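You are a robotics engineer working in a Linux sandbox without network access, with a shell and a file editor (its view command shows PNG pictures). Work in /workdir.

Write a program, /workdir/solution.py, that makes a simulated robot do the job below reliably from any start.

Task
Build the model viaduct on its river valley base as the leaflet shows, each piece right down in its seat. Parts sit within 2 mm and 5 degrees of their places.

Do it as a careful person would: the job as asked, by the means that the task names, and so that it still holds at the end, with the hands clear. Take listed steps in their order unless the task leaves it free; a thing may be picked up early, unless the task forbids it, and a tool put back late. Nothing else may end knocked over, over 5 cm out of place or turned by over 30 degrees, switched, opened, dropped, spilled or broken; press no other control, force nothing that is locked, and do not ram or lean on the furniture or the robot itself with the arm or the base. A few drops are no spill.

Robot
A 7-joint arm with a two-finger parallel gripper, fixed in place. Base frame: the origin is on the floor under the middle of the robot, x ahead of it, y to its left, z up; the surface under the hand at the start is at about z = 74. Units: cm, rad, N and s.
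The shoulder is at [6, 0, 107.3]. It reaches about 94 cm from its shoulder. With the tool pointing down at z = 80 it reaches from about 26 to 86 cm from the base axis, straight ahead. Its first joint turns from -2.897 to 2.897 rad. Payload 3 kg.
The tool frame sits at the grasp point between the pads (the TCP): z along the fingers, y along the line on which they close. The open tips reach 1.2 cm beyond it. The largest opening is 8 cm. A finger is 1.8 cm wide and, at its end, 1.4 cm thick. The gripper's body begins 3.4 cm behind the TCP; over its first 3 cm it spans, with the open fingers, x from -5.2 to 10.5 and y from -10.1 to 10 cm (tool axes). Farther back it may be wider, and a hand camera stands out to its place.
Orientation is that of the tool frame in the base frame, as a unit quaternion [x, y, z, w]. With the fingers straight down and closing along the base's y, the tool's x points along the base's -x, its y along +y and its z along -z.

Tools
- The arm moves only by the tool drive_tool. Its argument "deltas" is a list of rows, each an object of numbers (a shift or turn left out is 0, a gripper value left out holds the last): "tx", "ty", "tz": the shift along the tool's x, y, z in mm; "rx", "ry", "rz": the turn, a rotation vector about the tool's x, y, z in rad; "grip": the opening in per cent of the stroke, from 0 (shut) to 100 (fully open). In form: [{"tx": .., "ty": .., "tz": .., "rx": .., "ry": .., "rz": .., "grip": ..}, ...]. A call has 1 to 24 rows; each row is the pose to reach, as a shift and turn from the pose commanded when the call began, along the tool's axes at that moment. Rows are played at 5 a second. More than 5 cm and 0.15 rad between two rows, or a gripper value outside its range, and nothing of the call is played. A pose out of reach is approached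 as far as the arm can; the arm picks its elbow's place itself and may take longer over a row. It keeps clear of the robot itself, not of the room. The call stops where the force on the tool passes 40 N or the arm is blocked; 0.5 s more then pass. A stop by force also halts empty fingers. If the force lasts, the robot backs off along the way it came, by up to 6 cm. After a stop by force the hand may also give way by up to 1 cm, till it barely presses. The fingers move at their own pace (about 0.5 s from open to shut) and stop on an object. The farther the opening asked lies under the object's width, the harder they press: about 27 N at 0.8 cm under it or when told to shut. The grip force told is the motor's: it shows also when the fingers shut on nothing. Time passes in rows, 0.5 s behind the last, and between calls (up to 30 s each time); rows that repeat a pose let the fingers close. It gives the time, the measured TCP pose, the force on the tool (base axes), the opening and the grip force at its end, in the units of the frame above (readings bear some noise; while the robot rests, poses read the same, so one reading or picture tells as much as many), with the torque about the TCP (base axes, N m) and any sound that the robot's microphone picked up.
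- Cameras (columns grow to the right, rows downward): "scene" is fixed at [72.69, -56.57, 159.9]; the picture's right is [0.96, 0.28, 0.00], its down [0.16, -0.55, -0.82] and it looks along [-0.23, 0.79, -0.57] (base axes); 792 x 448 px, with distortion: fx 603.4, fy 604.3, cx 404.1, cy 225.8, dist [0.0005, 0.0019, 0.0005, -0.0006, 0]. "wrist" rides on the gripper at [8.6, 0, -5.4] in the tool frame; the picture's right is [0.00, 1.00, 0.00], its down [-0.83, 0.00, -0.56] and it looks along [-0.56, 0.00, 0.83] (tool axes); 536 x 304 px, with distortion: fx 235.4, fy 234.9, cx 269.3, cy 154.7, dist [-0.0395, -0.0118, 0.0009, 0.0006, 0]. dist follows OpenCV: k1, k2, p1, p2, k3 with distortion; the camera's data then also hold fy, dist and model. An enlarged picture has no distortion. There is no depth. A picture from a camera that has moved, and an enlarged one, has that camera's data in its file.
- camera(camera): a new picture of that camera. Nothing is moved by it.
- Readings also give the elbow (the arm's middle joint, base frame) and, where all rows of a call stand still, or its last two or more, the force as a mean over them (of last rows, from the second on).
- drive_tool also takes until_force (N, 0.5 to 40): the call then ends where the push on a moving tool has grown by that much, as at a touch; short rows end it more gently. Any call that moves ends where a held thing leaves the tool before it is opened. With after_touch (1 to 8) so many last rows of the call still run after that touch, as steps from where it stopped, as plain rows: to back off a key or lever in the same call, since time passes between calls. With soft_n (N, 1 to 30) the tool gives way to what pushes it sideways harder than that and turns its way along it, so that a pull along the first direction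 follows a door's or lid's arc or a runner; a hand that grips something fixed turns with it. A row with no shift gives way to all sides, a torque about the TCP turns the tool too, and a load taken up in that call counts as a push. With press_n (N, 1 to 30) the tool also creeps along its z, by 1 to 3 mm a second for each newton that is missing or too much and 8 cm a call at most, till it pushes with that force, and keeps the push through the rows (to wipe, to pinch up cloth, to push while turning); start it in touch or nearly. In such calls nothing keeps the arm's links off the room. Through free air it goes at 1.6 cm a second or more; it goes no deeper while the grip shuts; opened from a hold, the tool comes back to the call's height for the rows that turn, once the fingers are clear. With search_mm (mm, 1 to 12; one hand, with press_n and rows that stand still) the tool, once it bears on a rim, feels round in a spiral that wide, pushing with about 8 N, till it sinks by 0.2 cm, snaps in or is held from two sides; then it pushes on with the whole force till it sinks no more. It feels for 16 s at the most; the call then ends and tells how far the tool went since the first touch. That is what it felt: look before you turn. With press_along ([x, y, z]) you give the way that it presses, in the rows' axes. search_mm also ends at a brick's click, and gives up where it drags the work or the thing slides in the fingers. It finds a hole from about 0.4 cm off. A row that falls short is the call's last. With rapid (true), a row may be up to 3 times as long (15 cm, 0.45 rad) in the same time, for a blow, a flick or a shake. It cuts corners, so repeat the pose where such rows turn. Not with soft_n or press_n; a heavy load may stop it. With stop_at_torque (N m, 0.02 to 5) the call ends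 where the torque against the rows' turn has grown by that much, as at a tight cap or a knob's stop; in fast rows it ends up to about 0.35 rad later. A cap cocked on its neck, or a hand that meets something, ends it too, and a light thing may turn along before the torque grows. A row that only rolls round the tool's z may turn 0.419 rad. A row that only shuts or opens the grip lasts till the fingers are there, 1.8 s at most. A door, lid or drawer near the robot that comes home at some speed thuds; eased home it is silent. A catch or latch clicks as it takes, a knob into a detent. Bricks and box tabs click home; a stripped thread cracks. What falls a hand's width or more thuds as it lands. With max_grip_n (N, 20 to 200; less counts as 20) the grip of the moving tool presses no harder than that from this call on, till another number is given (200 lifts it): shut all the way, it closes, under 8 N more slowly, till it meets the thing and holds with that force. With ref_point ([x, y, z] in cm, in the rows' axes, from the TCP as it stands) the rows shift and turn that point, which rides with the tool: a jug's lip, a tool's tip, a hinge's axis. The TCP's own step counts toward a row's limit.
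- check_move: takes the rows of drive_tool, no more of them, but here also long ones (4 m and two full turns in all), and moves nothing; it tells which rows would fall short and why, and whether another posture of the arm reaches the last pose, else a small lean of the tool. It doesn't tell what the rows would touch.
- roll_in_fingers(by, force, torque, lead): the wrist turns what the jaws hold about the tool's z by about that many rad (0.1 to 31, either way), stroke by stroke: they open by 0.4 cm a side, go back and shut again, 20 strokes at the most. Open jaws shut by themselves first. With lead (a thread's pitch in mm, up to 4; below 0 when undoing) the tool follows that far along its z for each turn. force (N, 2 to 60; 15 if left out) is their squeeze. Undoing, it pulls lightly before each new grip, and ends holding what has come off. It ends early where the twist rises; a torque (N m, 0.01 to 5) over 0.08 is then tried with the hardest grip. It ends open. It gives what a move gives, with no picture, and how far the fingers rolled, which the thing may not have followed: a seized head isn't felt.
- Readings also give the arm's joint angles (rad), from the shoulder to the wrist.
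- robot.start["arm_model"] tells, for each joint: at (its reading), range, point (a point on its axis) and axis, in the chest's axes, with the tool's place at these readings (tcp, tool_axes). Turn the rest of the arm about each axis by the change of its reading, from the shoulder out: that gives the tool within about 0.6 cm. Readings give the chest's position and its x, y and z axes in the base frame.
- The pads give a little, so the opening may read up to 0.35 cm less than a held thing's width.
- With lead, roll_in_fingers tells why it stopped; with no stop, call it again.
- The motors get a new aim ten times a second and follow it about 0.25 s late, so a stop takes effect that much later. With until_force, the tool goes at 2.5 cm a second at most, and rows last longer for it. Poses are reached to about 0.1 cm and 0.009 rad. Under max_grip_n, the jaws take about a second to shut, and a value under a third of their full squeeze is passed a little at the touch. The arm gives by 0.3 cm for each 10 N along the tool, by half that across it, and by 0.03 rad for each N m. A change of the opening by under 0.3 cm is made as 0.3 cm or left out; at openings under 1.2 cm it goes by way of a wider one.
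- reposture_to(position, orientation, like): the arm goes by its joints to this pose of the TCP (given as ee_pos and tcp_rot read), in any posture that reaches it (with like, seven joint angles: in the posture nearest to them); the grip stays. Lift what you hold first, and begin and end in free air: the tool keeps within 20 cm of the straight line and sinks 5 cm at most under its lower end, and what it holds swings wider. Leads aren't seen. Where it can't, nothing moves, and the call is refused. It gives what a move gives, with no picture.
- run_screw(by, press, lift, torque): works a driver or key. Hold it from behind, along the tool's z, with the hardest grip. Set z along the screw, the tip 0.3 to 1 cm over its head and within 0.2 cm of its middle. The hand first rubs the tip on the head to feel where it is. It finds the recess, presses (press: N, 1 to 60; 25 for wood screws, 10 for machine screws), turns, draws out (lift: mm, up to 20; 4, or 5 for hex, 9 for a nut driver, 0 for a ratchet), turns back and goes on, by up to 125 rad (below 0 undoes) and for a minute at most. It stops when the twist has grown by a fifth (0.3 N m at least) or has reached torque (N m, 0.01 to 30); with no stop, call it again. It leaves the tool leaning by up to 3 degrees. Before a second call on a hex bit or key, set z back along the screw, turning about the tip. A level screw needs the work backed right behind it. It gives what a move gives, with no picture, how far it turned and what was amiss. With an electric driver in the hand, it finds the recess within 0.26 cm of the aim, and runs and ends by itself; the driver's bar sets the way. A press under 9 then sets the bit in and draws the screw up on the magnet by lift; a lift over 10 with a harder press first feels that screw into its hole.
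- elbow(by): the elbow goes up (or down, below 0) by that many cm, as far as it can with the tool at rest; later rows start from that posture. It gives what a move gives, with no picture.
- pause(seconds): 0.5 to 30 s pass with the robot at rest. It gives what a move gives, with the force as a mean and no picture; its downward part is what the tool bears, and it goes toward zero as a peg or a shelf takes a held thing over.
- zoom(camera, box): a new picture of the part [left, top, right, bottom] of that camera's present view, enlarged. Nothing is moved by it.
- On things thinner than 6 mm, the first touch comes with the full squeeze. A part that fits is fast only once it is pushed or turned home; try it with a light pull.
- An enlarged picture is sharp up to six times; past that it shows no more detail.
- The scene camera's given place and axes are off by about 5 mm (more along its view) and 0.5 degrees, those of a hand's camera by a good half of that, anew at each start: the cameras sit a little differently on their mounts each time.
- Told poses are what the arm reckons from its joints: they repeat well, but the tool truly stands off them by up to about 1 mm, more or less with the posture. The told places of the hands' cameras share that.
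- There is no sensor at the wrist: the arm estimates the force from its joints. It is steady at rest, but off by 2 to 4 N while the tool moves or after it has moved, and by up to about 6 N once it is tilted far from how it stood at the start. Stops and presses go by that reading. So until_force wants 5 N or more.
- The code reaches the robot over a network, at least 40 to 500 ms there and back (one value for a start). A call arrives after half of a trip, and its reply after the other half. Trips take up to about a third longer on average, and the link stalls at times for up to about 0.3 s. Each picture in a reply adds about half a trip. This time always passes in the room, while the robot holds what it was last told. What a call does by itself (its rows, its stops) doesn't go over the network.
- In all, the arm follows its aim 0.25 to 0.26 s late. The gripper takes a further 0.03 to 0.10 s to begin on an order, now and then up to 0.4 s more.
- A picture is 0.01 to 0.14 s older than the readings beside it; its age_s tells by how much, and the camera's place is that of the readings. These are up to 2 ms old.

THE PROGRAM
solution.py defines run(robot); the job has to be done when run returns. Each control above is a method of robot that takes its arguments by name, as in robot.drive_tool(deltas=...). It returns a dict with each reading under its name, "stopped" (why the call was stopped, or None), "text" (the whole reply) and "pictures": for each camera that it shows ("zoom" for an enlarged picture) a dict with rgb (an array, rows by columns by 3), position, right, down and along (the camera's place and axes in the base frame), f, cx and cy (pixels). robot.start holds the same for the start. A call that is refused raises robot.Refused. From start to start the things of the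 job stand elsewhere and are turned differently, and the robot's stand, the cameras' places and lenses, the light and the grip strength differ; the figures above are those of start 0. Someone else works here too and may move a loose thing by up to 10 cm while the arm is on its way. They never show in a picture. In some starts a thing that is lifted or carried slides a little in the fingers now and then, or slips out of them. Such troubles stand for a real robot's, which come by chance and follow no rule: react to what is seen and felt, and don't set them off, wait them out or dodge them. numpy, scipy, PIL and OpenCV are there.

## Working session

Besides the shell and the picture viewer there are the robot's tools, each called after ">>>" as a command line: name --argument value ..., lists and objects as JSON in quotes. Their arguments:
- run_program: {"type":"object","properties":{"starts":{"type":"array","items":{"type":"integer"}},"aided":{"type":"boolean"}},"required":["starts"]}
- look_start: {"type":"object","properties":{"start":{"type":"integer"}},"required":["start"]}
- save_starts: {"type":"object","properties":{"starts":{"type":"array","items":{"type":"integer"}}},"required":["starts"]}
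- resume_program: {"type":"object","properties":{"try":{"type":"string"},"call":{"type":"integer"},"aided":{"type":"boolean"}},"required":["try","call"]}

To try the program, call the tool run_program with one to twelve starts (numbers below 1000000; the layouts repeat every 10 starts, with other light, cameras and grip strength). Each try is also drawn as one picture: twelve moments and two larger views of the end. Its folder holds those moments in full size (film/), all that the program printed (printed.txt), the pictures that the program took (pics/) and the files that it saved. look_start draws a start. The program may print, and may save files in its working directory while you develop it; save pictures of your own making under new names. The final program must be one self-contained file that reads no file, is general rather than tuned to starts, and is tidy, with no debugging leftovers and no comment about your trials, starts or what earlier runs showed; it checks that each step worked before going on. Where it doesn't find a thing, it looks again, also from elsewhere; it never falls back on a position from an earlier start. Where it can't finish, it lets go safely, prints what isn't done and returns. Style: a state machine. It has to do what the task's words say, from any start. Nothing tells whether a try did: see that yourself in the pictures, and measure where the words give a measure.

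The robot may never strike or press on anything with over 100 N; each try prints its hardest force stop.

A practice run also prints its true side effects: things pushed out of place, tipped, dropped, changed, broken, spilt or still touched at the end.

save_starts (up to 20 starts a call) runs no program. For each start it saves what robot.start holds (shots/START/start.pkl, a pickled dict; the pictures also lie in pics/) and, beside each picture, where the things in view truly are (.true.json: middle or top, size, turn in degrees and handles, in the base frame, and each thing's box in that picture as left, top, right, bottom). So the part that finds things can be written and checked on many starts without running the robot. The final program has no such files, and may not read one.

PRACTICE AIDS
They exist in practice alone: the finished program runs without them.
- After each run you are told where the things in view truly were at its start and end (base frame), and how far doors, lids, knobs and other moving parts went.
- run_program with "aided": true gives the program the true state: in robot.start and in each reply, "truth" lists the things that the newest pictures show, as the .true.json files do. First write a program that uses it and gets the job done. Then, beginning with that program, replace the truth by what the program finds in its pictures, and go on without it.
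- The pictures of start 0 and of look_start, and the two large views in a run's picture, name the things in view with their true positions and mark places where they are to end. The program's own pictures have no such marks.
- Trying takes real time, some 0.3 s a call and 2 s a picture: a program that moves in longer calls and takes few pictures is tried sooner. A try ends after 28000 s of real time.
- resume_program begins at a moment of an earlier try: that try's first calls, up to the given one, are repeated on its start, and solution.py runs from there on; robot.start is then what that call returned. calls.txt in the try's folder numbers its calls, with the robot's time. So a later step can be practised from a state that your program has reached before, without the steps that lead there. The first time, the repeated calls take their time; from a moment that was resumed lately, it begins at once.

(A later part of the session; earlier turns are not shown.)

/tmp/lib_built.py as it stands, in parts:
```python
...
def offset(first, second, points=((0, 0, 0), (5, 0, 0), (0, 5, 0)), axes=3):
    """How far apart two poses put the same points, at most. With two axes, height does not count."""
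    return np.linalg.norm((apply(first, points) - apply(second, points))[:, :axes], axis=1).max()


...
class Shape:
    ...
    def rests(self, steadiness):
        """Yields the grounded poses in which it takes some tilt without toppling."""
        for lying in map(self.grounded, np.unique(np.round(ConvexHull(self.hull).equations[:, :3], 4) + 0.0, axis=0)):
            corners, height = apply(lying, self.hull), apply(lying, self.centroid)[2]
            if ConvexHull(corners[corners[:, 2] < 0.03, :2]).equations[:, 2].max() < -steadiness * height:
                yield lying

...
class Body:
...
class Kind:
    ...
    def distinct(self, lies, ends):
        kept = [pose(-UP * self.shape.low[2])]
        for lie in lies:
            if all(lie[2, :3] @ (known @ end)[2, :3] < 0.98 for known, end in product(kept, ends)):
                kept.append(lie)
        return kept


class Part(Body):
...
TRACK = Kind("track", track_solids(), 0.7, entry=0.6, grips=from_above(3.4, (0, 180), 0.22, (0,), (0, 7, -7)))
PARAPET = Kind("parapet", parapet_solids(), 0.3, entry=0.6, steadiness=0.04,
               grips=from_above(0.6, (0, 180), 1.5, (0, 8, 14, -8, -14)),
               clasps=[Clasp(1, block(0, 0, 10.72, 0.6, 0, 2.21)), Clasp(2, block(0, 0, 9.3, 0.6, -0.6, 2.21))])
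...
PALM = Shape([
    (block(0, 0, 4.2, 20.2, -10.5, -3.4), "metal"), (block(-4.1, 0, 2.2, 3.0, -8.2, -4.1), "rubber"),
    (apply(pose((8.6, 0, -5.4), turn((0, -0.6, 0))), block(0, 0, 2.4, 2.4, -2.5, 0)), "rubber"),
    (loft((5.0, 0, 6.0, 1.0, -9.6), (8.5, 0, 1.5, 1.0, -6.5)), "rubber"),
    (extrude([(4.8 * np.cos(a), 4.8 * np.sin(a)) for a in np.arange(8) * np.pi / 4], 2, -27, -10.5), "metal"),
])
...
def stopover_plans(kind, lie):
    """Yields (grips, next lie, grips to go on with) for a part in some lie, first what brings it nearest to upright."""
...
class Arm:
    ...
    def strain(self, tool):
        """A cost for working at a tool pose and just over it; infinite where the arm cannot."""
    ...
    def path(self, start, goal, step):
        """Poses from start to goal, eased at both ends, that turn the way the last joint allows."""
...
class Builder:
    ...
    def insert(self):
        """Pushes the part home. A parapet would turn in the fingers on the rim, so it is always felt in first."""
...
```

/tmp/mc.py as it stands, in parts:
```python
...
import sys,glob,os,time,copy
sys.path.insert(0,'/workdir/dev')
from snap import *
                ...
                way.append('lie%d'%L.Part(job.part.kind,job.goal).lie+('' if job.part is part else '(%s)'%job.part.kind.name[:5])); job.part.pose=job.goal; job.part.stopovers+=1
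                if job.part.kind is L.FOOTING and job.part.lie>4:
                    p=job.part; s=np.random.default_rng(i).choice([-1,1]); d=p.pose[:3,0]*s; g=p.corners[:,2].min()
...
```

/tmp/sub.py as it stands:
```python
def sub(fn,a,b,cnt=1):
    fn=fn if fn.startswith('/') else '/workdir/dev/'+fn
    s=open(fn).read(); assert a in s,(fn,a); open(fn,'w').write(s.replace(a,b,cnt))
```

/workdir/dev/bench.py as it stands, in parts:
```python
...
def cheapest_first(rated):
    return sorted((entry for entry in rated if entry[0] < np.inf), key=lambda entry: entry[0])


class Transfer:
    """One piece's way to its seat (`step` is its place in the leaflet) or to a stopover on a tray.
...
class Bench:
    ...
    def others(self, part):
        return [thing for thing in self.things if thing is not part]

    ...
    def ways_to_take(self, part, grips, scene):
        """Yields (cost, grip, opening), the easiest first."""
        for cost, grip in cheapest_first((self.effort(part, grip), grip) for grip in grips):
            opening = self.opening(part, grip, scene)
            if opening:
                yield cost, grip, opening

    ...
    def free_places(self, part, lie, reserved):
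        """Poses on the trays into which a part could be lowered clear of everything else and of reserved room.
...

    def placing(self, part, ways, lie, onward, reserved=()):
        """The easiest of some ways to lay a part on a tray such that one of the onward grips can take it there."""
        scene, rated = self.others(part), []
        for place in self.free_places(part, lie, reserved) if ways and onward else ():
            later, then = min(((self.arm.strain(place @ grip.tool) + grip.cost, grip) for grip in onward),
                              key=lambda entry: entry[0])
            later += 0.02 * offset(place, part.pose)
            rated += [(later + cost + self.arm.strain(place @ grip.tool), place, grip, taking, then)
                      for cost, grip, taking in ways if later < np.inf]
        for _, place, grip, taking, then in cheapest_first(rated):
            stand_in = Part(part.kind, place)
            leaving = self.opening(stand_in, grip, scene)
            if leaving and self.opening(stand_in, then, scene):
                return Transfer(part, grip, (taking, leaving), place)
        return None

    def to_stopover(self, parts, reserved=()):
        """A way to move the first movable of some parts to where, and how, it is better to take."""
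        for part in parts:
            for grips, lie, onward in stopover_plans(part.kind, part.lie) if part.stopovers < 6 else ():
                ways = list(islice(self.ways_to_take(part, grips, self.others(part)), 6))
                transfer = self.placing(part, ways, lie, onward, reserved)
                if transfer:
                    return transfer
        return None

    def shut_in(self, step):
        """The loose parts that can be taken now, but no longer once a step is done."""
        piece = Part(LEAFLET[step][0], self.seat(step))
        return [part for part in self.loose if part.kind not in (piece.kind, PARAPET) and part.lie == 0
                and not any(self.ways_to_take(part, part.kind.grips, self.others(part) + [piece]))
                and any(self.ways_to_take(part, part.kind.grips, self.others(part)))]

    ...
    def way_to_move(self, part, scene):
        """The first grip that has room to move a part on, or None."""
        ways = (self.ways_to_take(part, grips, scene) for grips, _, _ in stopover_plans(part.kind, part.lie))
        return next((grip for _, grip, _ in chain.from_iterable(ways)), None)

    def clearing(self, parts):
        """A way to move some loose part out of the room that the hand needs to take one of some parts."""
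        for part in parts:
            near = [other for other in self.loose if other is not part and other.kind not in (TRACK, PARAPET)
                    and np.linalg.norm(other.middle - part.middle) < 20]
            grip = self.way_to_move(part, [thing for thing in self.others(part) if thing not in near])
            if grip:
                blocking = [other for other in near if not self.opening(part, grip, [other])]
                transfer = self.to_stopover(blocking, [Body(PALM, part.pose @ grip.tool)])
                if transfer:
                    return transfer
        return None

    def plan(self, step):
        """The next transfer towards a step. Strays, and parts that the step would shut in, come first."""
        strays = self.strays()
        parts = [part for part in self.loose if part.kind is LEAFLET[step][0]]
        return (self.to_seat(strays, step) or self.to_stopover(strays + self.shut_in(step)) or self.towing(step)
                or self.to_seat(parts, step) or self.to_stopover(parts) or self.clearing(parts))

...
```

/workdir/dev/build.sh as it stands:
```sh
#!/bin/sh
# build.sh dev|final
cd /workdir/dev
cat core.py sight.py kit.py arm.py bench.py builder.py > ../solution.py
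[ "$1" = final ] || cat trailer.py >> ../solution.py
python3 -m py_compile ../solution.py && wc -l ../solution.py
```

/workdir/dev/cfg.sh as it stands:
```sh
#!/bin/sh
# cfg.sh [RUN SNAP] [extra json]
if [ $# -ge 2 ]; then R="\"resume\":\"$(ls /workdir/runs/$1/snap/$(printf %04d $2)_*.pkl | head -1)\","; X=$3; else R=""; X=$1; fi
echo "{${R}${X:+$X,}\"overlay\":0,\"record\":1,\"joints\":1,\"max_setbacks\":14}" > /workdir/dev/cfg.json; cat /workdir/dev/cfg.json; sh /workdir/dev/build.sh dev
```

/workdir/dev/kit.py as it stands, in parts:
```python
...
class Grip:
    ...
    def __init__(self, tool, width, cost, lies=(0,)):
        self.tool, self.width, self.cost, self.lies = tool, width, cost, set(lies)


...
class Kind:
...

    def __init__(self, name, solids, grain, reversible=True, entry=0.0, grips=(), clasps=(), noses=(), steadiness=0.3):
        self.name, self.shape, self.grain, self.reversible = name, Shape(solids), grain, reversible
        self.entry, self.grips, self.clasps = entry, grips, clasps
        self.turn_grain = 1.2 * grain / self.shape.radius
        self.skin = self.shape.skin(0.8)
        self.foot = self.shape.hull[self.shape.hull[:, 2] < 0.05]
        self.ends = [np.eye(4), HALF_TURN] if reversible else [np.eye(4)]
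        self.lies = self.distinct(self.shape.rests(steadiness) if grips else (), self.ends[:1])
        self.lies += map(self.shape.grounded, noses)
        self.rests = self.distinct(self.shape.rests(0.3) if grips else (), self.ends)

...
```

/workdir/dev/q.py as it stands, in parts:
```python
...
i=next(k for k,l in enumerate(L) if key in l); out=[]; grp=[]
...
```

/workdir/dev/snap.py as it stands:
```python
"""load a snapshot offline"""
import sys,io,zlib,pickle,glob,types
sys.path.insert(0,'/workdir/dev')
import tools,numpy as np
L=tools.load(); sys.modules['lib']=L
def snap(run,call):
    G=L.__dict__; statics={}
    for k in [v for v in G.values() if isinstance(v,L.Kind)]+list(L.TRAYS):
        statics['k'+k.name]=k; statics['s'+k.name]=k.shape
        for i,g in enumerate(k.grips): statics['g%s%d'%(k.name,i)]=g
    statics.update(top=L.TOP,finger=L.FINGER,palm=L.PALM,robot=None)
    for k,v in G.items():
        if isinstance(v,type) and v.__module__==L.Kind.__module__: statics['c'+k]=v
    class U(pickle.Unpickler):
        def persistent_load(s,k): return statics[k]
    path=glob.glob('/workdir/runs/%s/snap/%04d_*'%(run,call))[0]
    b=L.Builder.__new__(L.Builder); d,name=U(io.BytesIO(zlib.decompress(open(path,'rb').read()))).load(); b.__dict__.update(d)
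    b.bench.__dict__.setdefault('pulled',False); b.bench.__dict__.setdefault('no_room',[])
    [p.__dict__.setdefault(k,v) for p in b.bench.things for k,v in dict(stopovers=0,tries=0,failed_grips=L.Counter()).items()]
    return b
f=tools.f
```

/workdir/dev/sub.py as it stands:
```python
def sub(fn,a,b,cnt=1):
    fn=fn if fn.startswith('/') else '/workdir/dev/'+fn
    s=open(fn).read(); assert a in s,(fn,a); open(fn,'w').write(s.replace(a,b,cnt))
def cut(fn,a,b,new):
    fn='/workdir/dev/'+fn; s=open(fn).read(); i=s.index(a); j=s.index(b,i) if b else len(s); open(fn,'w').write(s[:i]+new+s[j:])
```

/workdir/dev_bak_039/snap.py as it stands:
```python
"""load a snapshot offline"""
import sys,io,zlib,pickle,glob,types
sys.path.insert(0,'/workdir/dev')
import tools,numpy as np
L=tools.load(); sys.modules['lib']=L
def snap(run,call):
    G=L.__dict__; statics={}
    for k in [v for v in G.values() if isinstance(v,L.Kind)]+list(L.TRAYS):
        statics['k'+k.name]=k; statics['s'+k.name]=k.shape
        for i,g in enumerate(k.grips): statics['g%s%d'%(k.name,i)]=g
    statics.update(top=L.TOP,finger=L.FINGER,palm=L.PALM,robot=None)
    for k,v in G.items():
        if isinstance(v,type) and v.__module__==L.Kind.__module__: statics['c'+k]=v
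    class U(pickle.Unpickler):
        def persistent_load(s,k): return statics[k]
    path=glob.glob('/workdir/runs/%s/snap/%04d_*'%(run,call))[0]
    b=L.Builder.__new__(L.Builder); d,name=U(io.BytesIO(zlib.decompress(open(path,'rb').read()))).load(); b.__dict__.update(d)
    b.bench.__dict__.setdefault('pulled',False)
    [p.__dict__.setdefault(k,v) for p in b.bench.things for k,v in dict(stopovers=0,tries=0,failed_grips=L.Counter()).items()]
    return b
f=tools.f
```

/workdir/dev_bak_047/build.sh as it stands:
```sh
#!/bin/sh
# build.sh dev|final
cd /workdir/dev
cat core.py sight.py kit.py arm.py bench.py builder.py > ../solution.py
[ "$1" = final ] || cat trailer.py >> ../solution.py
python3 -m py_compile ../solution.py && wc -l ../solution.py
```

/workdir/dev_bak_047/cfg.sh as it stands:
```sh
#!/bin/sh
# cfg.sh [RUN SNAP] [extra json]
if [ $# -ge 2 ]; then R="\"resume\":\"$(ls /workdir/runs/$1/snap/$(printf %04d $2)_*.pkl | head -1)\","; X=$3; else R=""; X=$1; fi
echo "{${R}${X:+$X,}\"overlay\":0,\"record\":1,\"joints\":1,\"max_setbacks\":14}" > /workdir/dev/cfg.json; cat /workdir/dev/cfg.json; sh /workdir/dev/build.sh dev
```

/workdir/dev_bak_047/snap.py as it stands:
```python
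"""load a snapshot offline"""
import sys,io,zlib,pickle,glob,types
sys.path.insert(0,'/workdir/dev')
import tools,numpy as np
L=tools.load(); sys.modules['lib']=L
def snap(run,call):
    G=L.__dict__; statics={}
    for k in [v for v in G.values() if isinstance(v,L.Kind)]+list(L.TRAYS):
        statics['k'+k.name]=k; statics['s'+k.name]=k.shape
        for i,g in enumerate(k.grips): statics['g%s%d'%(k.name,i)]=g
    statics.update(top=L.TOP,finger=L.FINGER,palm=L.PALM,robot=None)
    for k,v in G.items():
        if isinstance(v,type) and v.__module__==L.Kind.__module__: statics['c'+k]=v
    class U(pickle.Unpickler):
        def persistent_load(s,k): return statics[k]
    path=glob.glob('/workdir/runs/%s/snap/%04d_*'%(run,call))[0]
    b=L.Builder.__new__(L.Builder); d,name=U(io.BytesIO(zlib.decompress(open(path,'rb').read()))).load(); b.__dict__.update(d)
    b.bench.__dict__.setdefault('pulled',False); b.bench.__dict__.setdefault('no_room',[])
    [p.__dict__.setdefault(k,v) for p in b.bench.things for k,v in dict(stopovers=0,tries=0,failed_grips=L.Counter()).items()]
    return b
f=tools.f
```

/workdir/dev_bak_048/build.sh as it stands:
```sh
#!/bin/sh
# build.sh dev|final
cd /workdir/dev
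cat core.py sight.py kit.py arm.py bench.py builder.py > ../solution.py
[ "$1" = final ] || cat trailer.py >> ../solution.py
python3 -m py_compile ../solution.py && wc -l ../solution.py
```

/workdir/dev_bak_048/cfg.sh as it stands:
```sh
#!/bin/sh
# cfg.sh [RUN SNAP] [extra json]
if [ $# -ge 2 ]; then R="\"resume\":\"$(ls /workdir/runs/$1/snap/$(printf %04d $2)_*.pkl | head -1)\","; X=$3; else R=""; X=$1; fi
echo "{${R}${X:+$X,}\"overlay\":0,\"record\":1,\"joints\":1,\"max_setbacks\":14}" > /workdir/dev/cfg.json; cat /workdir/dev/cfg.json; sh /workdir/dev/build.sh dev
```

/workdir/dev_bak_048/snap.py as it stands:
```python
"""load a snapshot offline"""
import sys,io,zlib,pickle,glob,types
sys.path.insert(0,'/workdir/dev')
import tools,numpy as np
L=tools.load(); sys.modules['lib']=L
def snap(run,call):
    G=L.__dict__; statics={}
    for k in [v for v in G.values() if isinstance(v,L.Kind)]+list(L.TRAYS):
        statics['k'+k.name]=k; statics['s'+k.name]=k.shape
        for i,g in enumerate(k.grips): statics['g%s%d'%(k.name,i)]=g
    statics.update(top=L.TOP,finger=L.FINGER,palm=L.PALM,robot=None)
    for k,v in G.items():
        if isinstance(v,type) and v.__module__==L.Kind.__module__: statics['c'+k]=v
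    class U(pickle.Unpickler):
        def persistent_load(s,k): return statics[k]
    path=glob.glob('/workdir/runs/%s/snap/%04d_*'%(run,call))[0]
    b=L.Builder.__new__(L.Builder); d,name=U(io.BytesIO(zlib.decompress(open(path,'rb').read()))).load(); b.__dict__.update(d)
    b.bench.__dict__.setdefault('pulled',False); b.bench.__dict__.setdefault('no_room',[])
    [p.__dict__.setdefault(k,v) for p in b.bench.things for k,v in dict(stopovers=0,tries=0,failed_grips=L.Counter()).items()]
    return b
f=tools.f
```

```bash
cd /workdir; python3 - <<'E'
import sys; sys.path.insert(0,'/workdir/dev')
from sub import sub,cut
cut('bench.py','    def placing(','    def shut_in(','''    def placing(self, part, ways, lie, onward, reserved=()):
        """The easiest of some ways to lay a part on a tray such that one of the onward grips can take it there."""
        scene, rated = self.others(part), []
        opening = lru_cache(maxsize=None)(lambda stand_in, grip: self.opening(stand_in, grip, scene))
        for place in self.free_places(part, lie, reserved) if ways and onward else ():
            later, then = min(((self.arm.strain(place @ grip.tool) + grip.cost, grip) for grip in onward),
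                              key=lambda entry: entry[0])
            later, stand_in = later + 0.02 * offset(place, part.pose), Part(part.kind, place)
            rated += [(later + cost + self.arm.strain(place @ grip.tool), stand_in, grip, taking, then)
                      for cost, grip, taking in ways if later < np.inf]
        for _, stand_in, grip, taking, then in cheapest_first(rated):
            if opening(stand_in, then) and opening(stand_in, grip):
                return Transfer(part, grip, (taking, opening(stand_in, grip)), stand_in.pose)
        return None

    def to_stopover(self, parts, reserved=()):
        """A way to move the first movable of some parts to where, and how, it is better to take."""
        for part in parts:
            for grips, lie, onward in stopover_plans(part.kind, part.lie) if part.stopovers < 6 else ():
                ways = self.ways_to_take(part, grips, self.others(part))
                for count in (6, 30):
                    transfer = self.placing(part, list(islice(ways, count)), lie, onward, reserved)
                    if transfer:
                        return transfer
        return None

''')
cut('bench.py','    def clearing(','    def plan(','''    def clearing(self, parts):
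        """A way to move some loose part out of the room that the hand needs to take one of some parts."""
        for count, part in product((1, 2, 3), parts):
            near = [other for other in self.loose if other is not part and other.kind not in (TRACK, PARAPET)]
            near = sorted(near, key=lambda other: np.linalg.norm(other.middle - part.middle))[:count]
            grip = self.way_to_move(part, [thing for thing in self.others(part) if thing not in near])
            if grip:
                blocking = [other for other in near if not self.opening(part, grip, [other])]
                transfer = self.to_stopover(blocking, [Body(PALM, part.pose @ grip.tool)])
                if transfer:
                    return transfer
        return None

''')
E
sh dev/cfg.sh; export OMP_NUM_THREADS=1 OPENBLAS_NUM_THREADS=1 STEPS="0 1 2 3"; (timeout 330 python3 /tmp/mc.py 1000 100 > /tmp/mc0.txt 2>&1 &) ; timeout 330 python3 /tmp/mc.py 1100 100 > /tmp/mc1.txt 2>&1; cat /tmp/mc0.txt /tmp/mc1.txt | wc -l; cat /tmp/mc0.txt /tmp/mc1.txt | grep "STUCK\|LOOP\|Error\|push\|jam\|lie[0-9](\|lie[0-9] lie[0-9] lie[0-9] lie[0-9] lie"
```

```text
{"overlay":0,"record":1,"joints":1,"max_setbacks":14}
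2155 ../solution.py
193
1003 start115 68 step 3 pier [62.1 27.0 75.9] lie1 lie0(abutm) lie0 seat 10s
1009 start120 32 step 1 pier fo [58.6 23.7 76.2] lie1 STUCK 35s
1013 start117 33 step 1 pier fo [55.2 29.9 76.1] lie2 lie0(pier) lie6 lie0 seat 9s
1014 start118 34 step 1 pier fo [54.8 30.5 76.1] lie2 lie2 lie5 lie4 lie0 seat 4s
1017 start117 33 step 1 pier fo [53.4 29.6 76.1] lie2 lie2 lie5 lie4 lie0 seat 4s
1023 start118 15 step 0 pier fo [50.1 30.8 75.6] lie1 seat(other) lie0(pier) lie1 lie0 seat 3s
1026 start119 66 step 3 pier [67.2 26.5 75.9] lie1 lie0(abutm) lie0 seat 3s
1044 start115 15 step 0 pier fo [45.9 44.9 75.6] lie1 seat(other) STUCK 5s
1046 start112 32 step 1 pier fo [55.8 25.3 76.2] lie1 lie0(pier) push lie0(pier) push lie1 lie0 seat 34s
1050 start120 32 step 1 pier fo [57.7 22.0 76.1] lie2 lie0(pier) lie6 lie4 lie0 seat 4s
1054 start115 15 step 0 pier fo [53.0 29.8 76.1] lie2 seat(other) push lie2 lie5 lie0 seat 11s
1055 start117 33 step 1 pier fo [56.0 31.9 76.1] lie2 lie0(pier) push lie5 lie0 seat 19s
1059 start118 15 step 0 pier fo [48.2 28.5 75.5] lie2 seat(other) lie0(pier) lie5 lie4 lie0 seat 4s
1060 start118 15 step 0 pier fo [49.4 31.5 75.5] lie2 seat(other) push lie6 lie1 lie0 seat 3s
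1065 start119 32 step 1 pier fo [54.6 31.6 76.1] lie2 push lie6 lie4 lie0 seat 18s
1066 start114 15 step 0 pier fo [52.0 24.1 76.1] lie2 lie2 lie5 lie4 lie0 seat 3s
1091 start119 32 step 1 pier fo [58.2 21.9 76.2] lie1 lie0(hut) lie0(pier) lie1 lie0 seat 6s
1104 start123 32 step 1 pier fo [56.4 24.3 76.2] lie1 push lie1 lie0 seat 10s
1110 start123 15 step 0 pier fo [51.3 28.7 76.2] lie1 seat(other) push lie1 lie0 seat 12s
1148 start118 34 step 1 pier fo [58.6 24.2 76.1] lie2 lie0(pier) lie2 lie5 lie1 lie0 seat 7s
1155 start115 15 step 0 pier fo [48.5 41.0 75.6] lie1 seat(other) STUCK 5s
1156 start117 15 step 0 pier fo [50.9 30.7 76.2] lie1 seat(other) push push push push push push push push push push push push push LOOP 112s
1162 start123 15 step 0 pier fo [53.8 31.0 76.1] lie2 lie2 lie6 lie1 lie0 seat 4s
1186 start117 33 step 1 pier fo [55.3 26.8 76.1] lie2 lie2 lie5 lie4 lie0 seat 4s
```

```bash
cd /workdir; sh dev/cfg.sh '"fresh":"/workdir/shots/51/start.pkl","stop_built":3'
```

```text
{"fresh":"/workdir/shots/51/start.pkl","stop_built":3,"overlay":0,"record":1,"joints":1,"max_setbacks":14}
2155 ../solution.py
```

>>> resume_program --try "030_start51" --call 39

```text
start 51: the program ran to its end; ended at 879 s after 258 calls; force stops 0; side effects: none; picture: runs/055_start51/film.png
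truly, at the start (base frame, cm): river valley base middle [44.2, 58.6, 76.2], turned -50.0 degrees; pier footing middle [51.0, 24.0, 76.1], turned -44.0 degrees; viaduct pier middle [59.6, 30.0, 77.6], turned -44.0 degrees; viaduct abutment middle [66.0, 37.8, 81.9], turned -44.0 degrees; pier footing middle [55.5, 19.7, 76.1], turned -44.0 degrees; viaduct pier middle [65.4, 24.5, 77.6], turned -44.0 degrees; viaduct abutment middle [72.6, 31.4, 81.9], turned -44.0 degrees; viaduct arch middle [5.2, 72.2, 77.9], turned -54.0 degrees; viaduct arch middle [13.6, 78.4, 77.9], turned -54.0 degrees; viaduct arch middle [22.0, 84.6, 77.9], turned -54.0 degrees; ballasted track middle [29.5, 41.9, 75.2], turned -45.0 degrees; brick parapet middle [23.2, 55.5, 76.0], turned -45.0 degrees; brick parapet middle [33.1, 45.6, 76.0], turned -45.0 degrees; brick parapet middle [43.0, 35.7, 76.0], turned -45.0 degrees; brick parapet middle [25.8, 58.0, 76.0], turned -45.0 degrees; brick parapet middle [35.7, 48.1, 76.0], turned -45.0 degrees
truly, at the end (base frame, cm): river valley base middle [44.2, 58.6, 76.2], turned -50.0 degrees; pier footing middle [42.2, 64.0, 76.9], turned -50.0 degrees; viaduct pier middle [59.6, 30.0, 77.6], turned -44.0 degrees; viaduct abutment middle [66.0, 37.8, 81.9], turned -44.0 degrees; pier footing middle [48.5, 28.1, 75.5], turned 158.0 degrees; viaduct pier middle [67.8, 23.4, 77.6], turned -74.0 degrees; viaduct abutment middle [72.6, 31.4, 81.9], turned -44.0 degrees; viaduct arch middle [5.2, 72.2, 77.9], turned -54.0 degrees; viaduct arch middle [13.6, 78.4, 77.9], turned -54.0 degrees; viaduct arch middle [22.0, 84.6, 77.9], turned -54.0 degrees; ballasted track middle [29.5, 41.9, 75.2], turned -45.0 degrees; brick parapet middle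 [23.2, 55.5, 76.0], turned -45.0 degrees; brick parapet middle [33.1, 45.6, 76.0], turned -45.0 degrees; brick parapet middle [43.0, 35.7, 76.0], turned -45.0 degrees; brick parapet middle [25.8, 58.0, 76.0], turned -45.0 degrees; brick parapet middle [35.7, 48.1, 76.0], turned -45.0 degrees
Not done: 1 x pier footing, 2 x pier, 2 x abutment, 3 x arch, 1 x track, 6 x parapet, 1 x hut
built 1 calls 258 clock 878 real 844 1:the pier footing could not be gripped; 1:the pier footing could not be gripped; 1:the pier footing could not be gripped; 1:the pier footing could not be gripped; 1:the pier footing could not be gripped; 1:the pier footing could not be gripped; 1:the pier footing could not be gripped; 1:the pier footing could not be gripped; 1:the pier footing could not be gripped; 1:the pier footing could not be gripped; 1:the pier footing had to be pushed free; 1:no pier footing can be taken
```

```bash
cd /workdir; python3 dev/q.py 055_start51 "SEEK" 75 | cut -c1-200
```

```text
SEEK b0 
   #17 n=1  -> [16.10 66.33 97.99] yaw-120.1 lean0.2 F[-0.8 -0.4 0.5] gap8.00/0  
   #18 n=2  -> [16.10 66.33 97.99] yaw-120.1 lean0.2 F[-0.7 -0.4 0.5] gap8.00/0  
   #19 n=18  -> [54.04 31.44 95.96] yaw150.7 lean0.3 F[-1.3 0.5 2.0] gap8.00/0  
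   #21 n=20  -> [59.09 18.06 95.98] yaw-109.4 lean0.2 F[-2.1 0.0 0.4] gap8.00/0  
   #23 n=18  -> [71.05 23.72 96.03] yaw-19.5 lean0.1 F[0.5 0.6 1.9] gap8.00/0  
   L009 abutment q=0.80 d=[-0.01 0.01 -0.02] r=[-0.0 0.0 -0.2] (+1, best 0.80)
   L011 hut q=0.70 d=[0.02 0.02 0] r=[-0.0 0.0 0.2]
   L012 pier footing q=0 d=[0 0 0] r=[-0.0 0.0 0.0] (+1, best 0.00)
   S014
   search pier footing spots=0 views=3: [53.26 29.36 77.41]173.7TILT144
SELECT b0 
   LOOSE pier fo[52.4 29.5 76.1] lie2 up0
SEEK b0 
   #25 n=1  -> [71.06 23.76 98.01] yaw-19.5 lean0.1 F[-0.1 -0.2 1.5] gap8.00/0  
   #26 n=2  -> [71.07 23.76 98.01] yaw-19.5 lean0.1 F[-0.1 -0.4 1.7] gap8.00/0  
   #27 n=8  -> [73.40 29.01 99.00] yaw10.6 lean0.1 F[-1.0 0.0 -0.6] gap8.00/0  
   #29 n=16  -> [67.15 16.57 98.93] yaw-64.3 lean0.5 F[-0.9 0.2 0.6] gap8.00/0  
   #31 n=18  -> [51.93 22.03 98.97] yaw-154.6 lean0.2 F[0.5 0.0 1.5] gap8.00/0  
   #33 n=16  -> [55.61 36.26 98.99] yaw125.7 lean0.3 F[-0.3 0.7 0.8] gap8.00/0  
   L015 abutment q=0.84 d=[0 -0.02 -0.01] r=[-0.0 0.0 0.3] (+1, best 0.84)
   L017 hut q=0.73 d=[0 0.02 0] r=[0.0 -0.0 -0.1]
   L018 parapet q=0.90 d=[0 -0.03 0.03] r=[0.0 0.0 0.0] (+1, best 0.90)
   L020 pier footing q=0.49 d=[0.08 -0.02 0.02] r=[0.0 0.0 -0.0] (+6, best 0.85 after d=[0 -0.01 -0.03] r=[-0.0 -0.1 -0.1])
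SELECT b1 
   LOOSE pier fo[52.3 29.5 76.1] lie2 up0
APPROACH b1 pier step None at [65.45 24.43 74.59] lean 0 open [4.3 4.3]
   #35 n=24  -> [65.48 24.44 87.31] yaw-134.8 lean0.3 F[-0.4 -0.9 1.5] gap4.30/0  
   #36 n=2  -> [65.46 24.43 83.63] yaw-134.8 lean0.3 F[-0.6 -0.9 0.4] gap4.30/0  
   L027 pier q=0.95 d=[0.04 0.02 -0] r=[-0.0 0.0 0.6]
GRASP b1 
   #38 n=12 uf8 -> [65.43 24.44 78.55] yaw-134.3 lean0.2 F[0.0 1.2 1.8] gap4.30/0  
   #39 n=2  -> [65.40 24.48 78.55] yaw-134.4 lean0.2 F[-0.3 1.3 1.3] gap2.47/34  
   L028 pier q=0.72 d=[-0.04 0 -0.04] r=[-0.2 0.1 -0.2]
CARRY b1 
   #41 n=3  -> [65.36 24.49 80.03] yaw-134.5 lean0.2 F[-0.2 1.8 -0.2] gap2.47/34  
   #42 n=11  -> [67.68 23.37 88.78] yaw-163.9 lean0.2 F[-0.8 -0.3 -0.8] gap2.47/34  
SET_DOWN b1 
   L029 pier q=0.87 d=[0 0 -0] r=[-0.0 -0.0 -0.0]
   #44 n=6 uf8 -> [67.81 23.36 86.79] yaw-164.4 lean0.2 F[-1.0 0.1 0.6] gap2.47/34  
   #45 n=18 uf8 -> [67.78 23.39 78.86] yaw-164.4 lean0.3 F[-0.6 -0.3 0.4] gap2.47/34  
   #46 n=10 uf6 -> [67.78 23.38 78.55] yaw-164.4 lean0.2 F[-1.5 -0.8 2.0] gap2.47/34 STOP row 6: the force on the tool changed by as mu
RELEASE b1 
   #47 n=2  -> [67.77 23.38 78.54] yaw-164.4 lean0.2 F[-1.1 -0.6 1.0] gap4.27/0  
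   #48 n=9  -> [67.78 23.40 87.60] yaw-164.4 lean0.2 F[-0.9 -0.4 0.5] gap4.27/0  
VERIFY b1 
   L030 pier q=0.88 d=[-0.02 0.01 -0] r=[-0.0 0.0 -0.1]
SELECT b1 
   LOOSE pier fo[52.3 29.5 76.1] lie2 up0
APPROACH b1 pier footing step None at [53.18 29.38 77.32] lean 133 open [5.7 5.7]
   #51 n=24  -> [52.36 27.71 88.35] yaw-96.8 lean35.2 F[-0.9 -1.0 0.9] gap5.67/0  
   #52 n=2  -> [52.36 27.77 83.73] yaw-97.0 lean35.0 F[-1.0 -0.6 2.1] gap5.67/0  
   L031 pier footing q=0.29 d=[-0.03 -0.09 -0] r=[-0.0 0.0 -1.0] (+5, best 0.34 after d=[-0.02 -0.22 -0.02] r=[-0.8 2.4 -1.3])
   #54 n=5  -> [52.33 27.73 95.01] yaw-97.3 lean34.9 F[-2.0 1.0 2.5] gap5.67/0  
   #55 n=2  -> [52.39 27.73 94.97] yaw-97.3 lean34.9 F[-1.6 1.2 2.6] gap7.97/0  
   #56 n=21  -> [61.44 27.42 96.00] yaw-12.5 lean0.3 F[-0.1 1.8 0.3] gap7.97/0  
   #58 n=18  -> [50.26 20.35 96.02] yaw-102.5 lean0.2 F[-0.8 -0.1 1.0] gap7.97/0  
   #60 n=20  -> [43.71 33.04 95.96] yaw157.4 lean0.3 F[-0.5 0.1 0.7] gap7.97/0  
   L037 pier footing q=0.36 d=[0.07 0.14 0.01] r=[-0.0 0.0 0.2] (+5, best 0.46 after d=[0.05 0.12 0.18] r=[-2.2 2.4 0.4])
   #62 n=24  -> [50.99 28.61 95.91] yaw-113.8 lean29.6 F[0.7 -1.8 0.6] gap5.67/0  
   #63 n=12  -> [52.36 27.76 84.18] yaw-97.2 lean34.8 F[-2.6 -1.1 1.4] gap5.67/0  
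GRASP b1 
   #64 n=16 uf8 -> [52.31 27.61 76.97] yaw-97.2 lean34.8 F[-3.0 -1.3 1.2] gap5.67/0  
   #65 n=2  -> [52.32 27.61 76.97] yaw-97.2 lean34.8 F[-3.2 -1.3 1.1] gap3.19/34  
   #66 n=2  -> [52.32 27.61 76.97] yaw-97.2 lean34.8 F[-3.2 -1.3 1.1] gap5.69/0  
   #67 n=7  -> [52.26 27.52 84.11] yaw-97.3 lean34.7 F[-1.7 -0.8 0.8] gap5.69/0  
!! SETBACK the pier footing could not be gripped
SELECT b1 
   LOOSE pier fo[52.2 29.3 76.1] lie2 up0
APPROACH b1 pier footing step None at [53.10 29.25 77.34] lean 129 open [5.7 5.7]
   #68 n=24  -> [52.38 27.80 84.79] yaw168.2 lean4.9 F[-1.3 1.7 1.3] gap5.69/0  
   #69 n=22  -> [52.33 28.06 84.13] yaw82.9 lean39.8 F[-0.2 -2.9 0.2] gap5.69/0  
   L043 pier footing q=0.38 d=[0.15 0.08 -0.01] r=[-0.0 0.0 -1.0] (+5, best 0.38)
GRASP b1 
   #71 n=17 uf8 -> [52.14 27.98 76.46] yaw81.6 lean40.2 F[-1.5 -1.0 1.5] gap5.69/0  
```

```bash
cd /workdir; grep -A2 "GRASP" runs/055_start51/log.txt >/dev/null; python3 dev/q.py 055_start51 "could not be gripped" 400 | grep "n=2 .*gap[0-4]\|APPROACH\|LOOSE" | cut -c1-150; ls runs/055_start51/dbg | grep jpg | head -30 | tr '\n' ' '; python3 - <<'E'
import cv2,numpy as np,glob
fs=['031','032','037','043','044']
ims=[cv2.imread(f'/workdir/runs/055_start51/dbg/{n}.jpg') for n in fs]
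print([i.shape if i is not None else None for i in ims])
top=np.hstack([ims[0],ims[3]])
cv2.imwrite('/tmp/w.png',np.vstack([top,ims[2]]))
E
```

```text
   LOOSE pier fo[52.2 29.3 76.1] lie2 up0
APPROACH b1 pier footing step None at [53.10 29.25 77.34] lean 129 open [5.7 5.7]
   #72 n=2  -> [52.12 27.99 76.39] yaw81.6 lean40.2 F[-1.7 -1.1 1.4] gap3.19/34  
   LOOSE pier fo[52.1 29.3 76.1] lie2 up0
APPROACH b1 pier footing step None at [52.94 29.17 77.32] lean 133 open [5.7 5.7]
   #89 n=2  -> [52.19 27.76 77.06] yaw-98.5 lean34.8 F[-1.3 -0.5 -0.1] gap3.17/35  
   LOOSE pier fo[52.2 29.5 76.1] lie2 up0
APPROACH b1 pier footing step None at [53.06 29.42 77.34] lean 129 open [5.7 5.7]
   #96 n=2  -> [51.96 28.14 76.42] yaw82.0 lean40.0 F[-2.2 -0.9 0.3] gap3.18/34  
   LOOSE pier fo[51.9 29.4 76.1] lie2 up0
APPROACH b1 pier footing step None at [52.75 29.32 77.32] lean 133 open [5.7 5.7]
   #113 n=2  -> [51.75 27.79 77.07] yaw-98.1 lean35.1 F[-0.8 -0.9 3.9] gap3.18/34  
   LOOSE pier fo[51.8 29.5 76.1] lie2 up0
   LOOSE pier fo[51.8 29.6 76.2] lie2 up0
APPROACH b1 pier footing step None at [52.69 29.51 77.39] lean 133 open [5.7 5.7]
   #155 n=2  -> [51.75 27.81 77.09] yaw-98.0 lean35.0 F[-0.1 -1.0 0.0] gap3.18/34  
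   LOOSE pier fo[51.7 29.6 76.2] lie2 up0
APPROACH b1 pier footing step None at [52.57 29.50 77.40] lean 129 open [5.7 5.7]
   #162 n=2  -> [51.63 28.23 76.51] yaw81.0 lean39.9 F[-0.4 -0.9 0.1] gap3.18/34  
   LOOSE pier fo[51.5 29.6 76.2] lie2 up0
APPROACH b1 pier footing step None at [52.40 29.44 77.37] lean 133 open [5.7 5.7]
   #179 n=2  -> [51.41 27.90 77.09] yaw-98.8 lean35.1 F[0.3 -0.6 2.0] gap3.18/34  
   LOOSE pier fo[51.4 29.6 76.2] lie2 up0
APPROACH b1 pier footing step None at [52.27 29.48 77.39] lean 129 open [5.7 5.7]
   #198 n=2  -> [51.23 28.79 76.54] yaw81.0 lean39.9 F[-1.1 0.5 0.9] gap3.47/34  
   LOOSE pier fo[51.1 30.1 76.2] lie2 up0
APPROACH b1 pier footing step None at [52.00 29.96 77.41] lean 133 open [5.7 5.7]
   #215 n=2  -> [51.24 28.50 77.10] yaw-99.3 lean35.0 F[-1.5 -1.1 1.3] gap3.18/34  
   LOOSE pier fo[51.2 30.2 76.2] lie2 up0
   LOOSE pier fo[51.1 30.4 76.4] lie1 up2
   LOOSE pier fo[48.5 28.1 75.5] lie2 up29
   LOOSE pier fo[48.5 28.1 75.5] lie2 up29
012.jpg 013.jpg 014_search.jpg 020.jpg 021.jpg 022.jpg 023.jpg 024.jpg 025.jpg 031.jpg 032.jpg 033.jpg 034.jpg 035.jpg 036.jpg 037.jpg 038.jpg 039.jpg 040.jpg 041.jpg 042.jpg 043.jpg 044.jpg 045.jpg 046.jpg 047.jpg 048.jpg 049.jpg 050.jpg 051.jpg [(306, 536, 3), (306, 536, 3), (612, 1072, 3), (306, 536, 3), (306, 536, 3)]
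```

View /tmp/w.png

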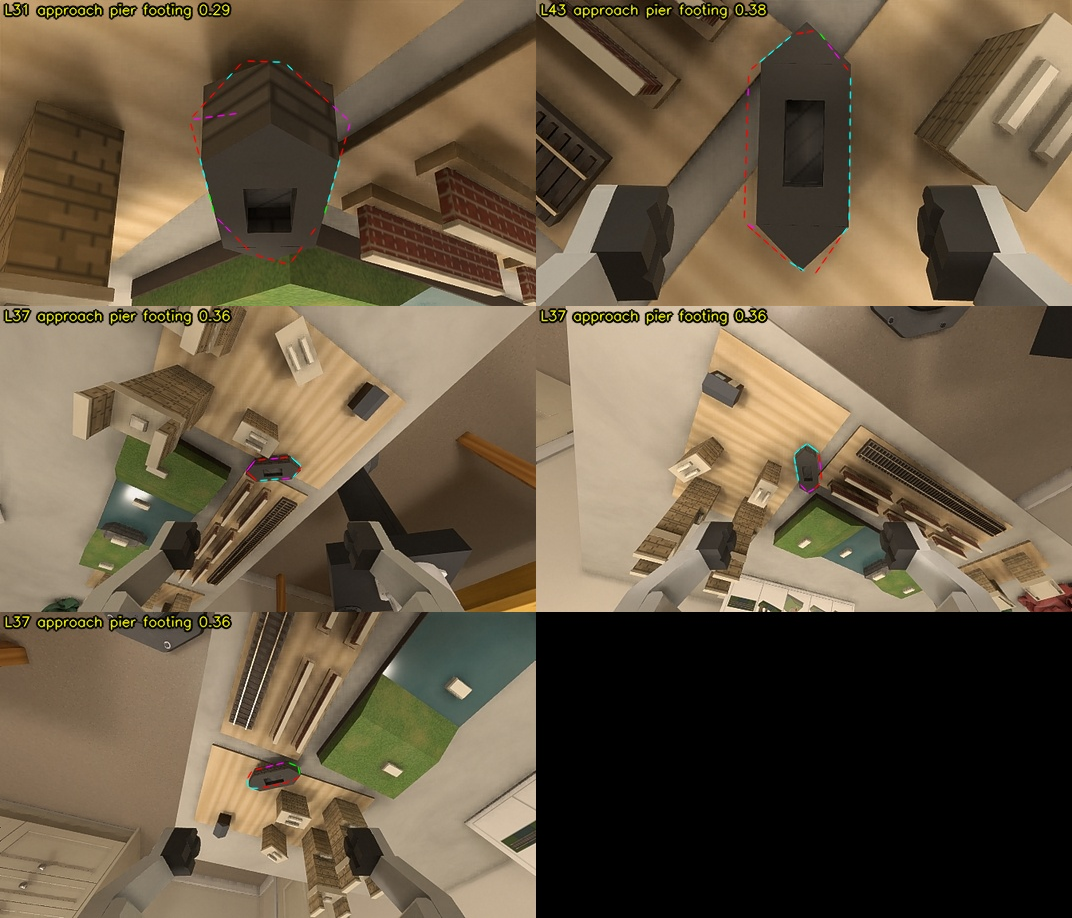

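```bash
cd /workdir; python3 - <<'E'
import sys; sys.path.insert(0,'/workdir/dev')
from snap import *
for k in L.PIECES:
    for s in (0.3,0.25,0.2,0.15):
        print(k.name,s,[f(l[2,:3],1) for l in k.distinct(k.shape.rests(s),k.ends)])
E
```

```text
pier footing 0.3 ['[0.0 0.0 1.0]', '[1.0 0.0 0.0]', '[0.6 0.0 -0.8]']
pier footing 0.25 ['[0.0 0.0 1.0]', '[1.0 0.0 0.0]', '[0.6 0.0 -0.8]', '[-0.0 0.0 -1.0]']
pier footing 0.2 ['[0.0 0.0 1.0]', '[1.0 0.0 0.0]', '[0.6 0.0 -0.8]', '[-0.0 0.0 -1.0]']
pier footing 0.15 ['[0.0 0.0 1.0]', '[1.0 0.0 0.0]', '[0.6 0.0 -0.8]', '[-0.0 0.0 -1.0]']
pier 0.3 ['[0.0 0.0 1.0]', '[1.0 0.0 0.0]', '[0.0 1.0 0.0]']
pier 0.25 ['[0.0 0.0 1.0]', '[1.0 0.0 0.0]', '[0.0 1.0 0.0]']
pier 0.2 ['[0.0 0.0 1.0]', '[1.0 0.0 0.0]', '[0.0 1.0 0.0]', '[-0.0 0.0 -1.0]']
pier 0.15 ['[0.0 0.0 1.0]', '[1.0 0.0 0.0]', '[0.0 1.0 0.0]', '[-0.0 0.0 -1.0]']
abutment 0.3 ['[0.0 0.0 1.0]', '[1.0 0.0 -0.1]', '[0.0 1.0 0.0]', '[0.0 -1.0 0.0]', '[-1.0 0.0 0.0]']
abutment 0.25 ['[0.0 0.0 1.0]', '[1.0 0.0 -0.1]', '[0.0 1.0 0.0]', '[0.0 -1.0 0.0]', '[-1.0 0.0 0.0]']
abutment 0.2 ['[0.0 0.0 1.0]', '[1.0 0.0 -0.1]', '[0.0 1.0 0.0]', '[0.0 -1.0 0.0]', '[-1.0 0.0 0.0]']
abutment 0.15 ['[0.0 0.0 1.0]', '[1.0 0.0 -0.1]', '[0.0 1.0 0.0]', '[-0.0 0.0 -1.0]', '[0.0 -1.0 0.0]', '[-1.0 0.0 0.0]']
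arch 0.3 ['[0.0 0.0 1.0]', '[1.0 0.0 0.0]', '[0.0 1.0 0.1]', '[-0.0 0.0 -1.0]']
arch 0.25 ['[0.0 0.0 1.0]', '[1.0 0.0 0.0]', '[0.0 1.0 0.1]', '[-0.0 0.0 -1.0]']
arch 0.2 ['[0.0 0.0 1.0]', '[1.0 0.0 0.0]', '[0.0 1.0 0.1]', '[-0.0 0.0 -1.0]']
arch 0.15 ['[0.0 0.0 1.0]', '[1.0 0.0 0.0]', '[0.0 1.0 0.1]', '[-0.0 0.0 -1.0]']
track 0.3 ['[0.0 0.0 1.0]', '[-0.0 0.0 -1.0]']
track 0.25 ['[0.0 0.0 1.0]', '[-0.0 0.0 -1.0]']
track 0.2 ['[0.0 0.0 1.0]', '[0.0 1.0 0.0]', '[-0.0 0.0 -1.0]']
track 0.15 ['[0.0 0.0 1.0]', '[0.0 1.0 0.0]', '[-0.0 0.0 -1.0]']
parapet 0.3 ['[0.0 0.0 1.0]', '[0.0 1.0 0.0]']
parapet 0.25 ['[0.0 0.0 1.0]', '[0.0 1.0 0.0]']
parapet 0.2 ['[0.0 0.0 1.0]', '[0.0 1.0 0.0]', '[-0.0 0.0 -1.0]']
parapet 0.15 ['[0.0 0.0 1.0]', '[0.0 1.0 0.0]', '[-0.0 0.0 -1.0]']
hut 0.3 ['[0.0 0.0 1.0]', '[1.0 0.0 0.0]', '[0.0 1.0 0.0]', '[0.0 0.5 -0.9]', '[0.0 -0.5 -0.9]', '[0.0 -1.0 0.0]', '[-1.0 0.0 0.0]']
hut 0.25 ['[0.0 0.0 1.0]', '[1.0 0.0 0.0]', '[0.0 1.0 0.0]', '[0.0 0.5 -0.9]', '[0.0 -0.5 -0.9]', '[0.0 -1.0 0.0]', '[-1.0 0.0 0.0]']
hut 0.2 ['[0.0 0.0 1.0]', '[1.0 0.0 0.0]', '[0.0 1.0 0.0]', '[0.0 0.5 -0.9]', '[0.0 -0.5 -0.9]', '[0.0 -1.0 0.0]', '[-1.0 0.0 0.0]']
hut 0.15 ['[0.0 0.0 1.0]', '[1.0 0.0 0.0]', '[0.0 1.0 0.0]', '[0.0 0.5 -0.9]', '[0.0 -0.5 -0.9]', '[0.0 -1.0 0.0]', '[-1.0 0.0 0.0]']
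```

```bash
cd /workdir; python3 - <<'E'
import sys; sys.path.insert(0,'/workdir/dev')
from sub import sub,cut
sub('kit.py','''    def __init__(self, name, solids, grain, reversible=True, entry=0.0, grips=(), clasps=(), noses=(), steadiness=0.3):''','''    def __init__(self, name, solids, grain, reversible=True, entry=0.0, grips=(), clasps=(), noses=(), steadiness=0.25):''')
sub('kit.py','self.shape.rests(0.3)','self.shape.rests(0.25)')
sub('/tmp/mc.py','job.part.lie>4','job.part.lie>5')
sub('cfg.sh','''\\"overlay\\":0,\\"record\\":1,\\"joints\\":1,\\"max_setbacks\\":14}"''','''\\"overlay\\":0,\\"record\\":1,\\"joints\\":1,\\"max_setbacks\\":${MAXS:-14}}"''')
E
MAXS=3 sh dev/cfg.sh '"fresh":"/workdir/shots/51/start.pkl","stop_built":2'; python3 - <<'E'
import sys; sys.path.insert(0,'/workdir/dev')
from snap import *
K=L.FOOTING
print([f(l[2,:],1) for l in K.lies])
for lie in range(len(K.lies)):
  print(lie,[(int(goal),len(grips),len(onward)) for grips,goal,onward in L.stopover_plans(K,lie)])
E
```

```text
{"fresh":"/workdir/shots/51/start.pkl","stop_built":2,"overlay":0,"record":1,"joints":1,"max_setbacks":3}
2155 ../solution.py
['[0.0 0.0 1.0 -0.0]', '[1.0 0.0 0.0 1.6]', '[0.6 0.0 -0.8 2.7]', '[-0.0 0.0 -1.0 3.0]', '[-0.6 0.0 -0.8 2.7]', '[-1.0 0.0 0.0 1.6]', '[0.0 1.0 0.0 4.3]', '[0.0 -1.0 0.0 4.3]']
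0 [(0, 8, 2), (0, 216, 2)]
1 [(0, 4, 2), (1, 142, 2)]
2 [(0, 0, 2), (1, 0, 2), (6, 12, 3), (5, 0, 2), (7, 12, 3), (2, 48, 10)]
3 [(0, 0, 2), (1, 0, 2), (6, 41, 3), (5, 0, 2), (7, 41, 3), (3, 154, 6)]
4 [(0, 0, 2), (1, 0, 2), (6, 12, 3), (5, 0, 2), (7, 12, 3), (4, 48, 10)]
5 [(0, 4, 2), (5, 142, 2)]
6 [(0, 29, 2), (6, 478, 3)]
7 [(0, 29, 2), (7, 478, 3)]
```

>>> resume_program --try "030_start51" --call 39

```text
start 51: the program ran to its end; ended at 357 s after 111 calls; force stops 0; side effects: none; picture: runs/056_start51/film.png
truly, at the start (base frame, cm): river valley base middle [44.2, 58.6, 76.2], turned -50.0 degrees; pier footing middle [51.0, 24.0, 76.1], turned -44.0 degrees; viaduct pier middle [59.6, 30.0, 77.6], turned -44.0 degrees; viaduct abutment middle [66.0, 37.8, 81.9], turned -44.0 degrees; pier footing middle [55.5, 19.7, 76.1], turned -44.0 degrees; viaduct pier middle [65.4, 24.5, 77.6], turned -44.0 degrees; viaduct abutment middle [72.6, 31.4, 81.9], turned -44.0 degrees; viaduct arch middle [5.2, 72.2, 77.9], turned -54.0 degrees; viaduct arch middle [13.6, 78.4, 77.9], turned -54.0 degrees; viaduct arch middle [22.0, 84.6, 77.9], turned -54.0 degrees; ballasted track middle [29.5, 41.9, 75.2], turned -45.0 degrees; brick parapet middle [23.2, 55.5, 76.0], turned -45.0 degrees; brick parapet middle [33.1, 45.6, 76.0], turned -45.0 degrees; brick parapet middle [43.0, 35.7, 76.0], turned -45.0 degrees; brick parapet middle [25.8, 58.0, 76.0], turned -45.0 degrees; brick parapet middle [35.7, 48.1, 76.0], turned -45.0 degrees
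truly, at the end (base frame, cm): river valley base middle [44.2, 58.6, 76.2], turned -50.0 degrees; pier footing middle [42.2, 64.0, 76.9], turned -50.0 degrees; viaduct pier middle [59.7, 30.1, 77.6], turned -43.0 degrees; viaduct abutment middle [66.0, 37.8, 81.9], turned -44.0 degrees; pier footing middle [49.2, 55.7, 76.9], turned -50.0 degrees; viaduct pier middle [65.4, 24.5, 77.6], turned -44.0 degrees; viaduct abutment middle [72.6, 31.4, 81.9], turned -44.0 degrees; viaduct arch middle [5.2, 72.2, 77.9], turned -54.0 degrees; viaduct arch middle [13.6, 78.4, 77.9], turned -54.0 degrees; viaduct arch middle [22.0, 84.6, 77.9], turned -54.0 degrees; ballasted track middle [29.5, 41.9, 75.2], turned -45.0 degrees; brick parapet middle [23.2, 55.5, 76.0], turned -45.0 degrees; brick parapet middle [33.1, 45.6, 76.0], turned -45.0 degrees; brick parapet middle [43.0, 35.7, 76.0], turned -45.0 degrees; brick parapet middle [25.8, 58.0, 76.0], turned -45.0 degrees; brick parapet middle [35.7, 48.1, 76.0], turned -45.0 degrees
built 2 calls 111 clock 357 real 367 1:the pier footing has moved
```

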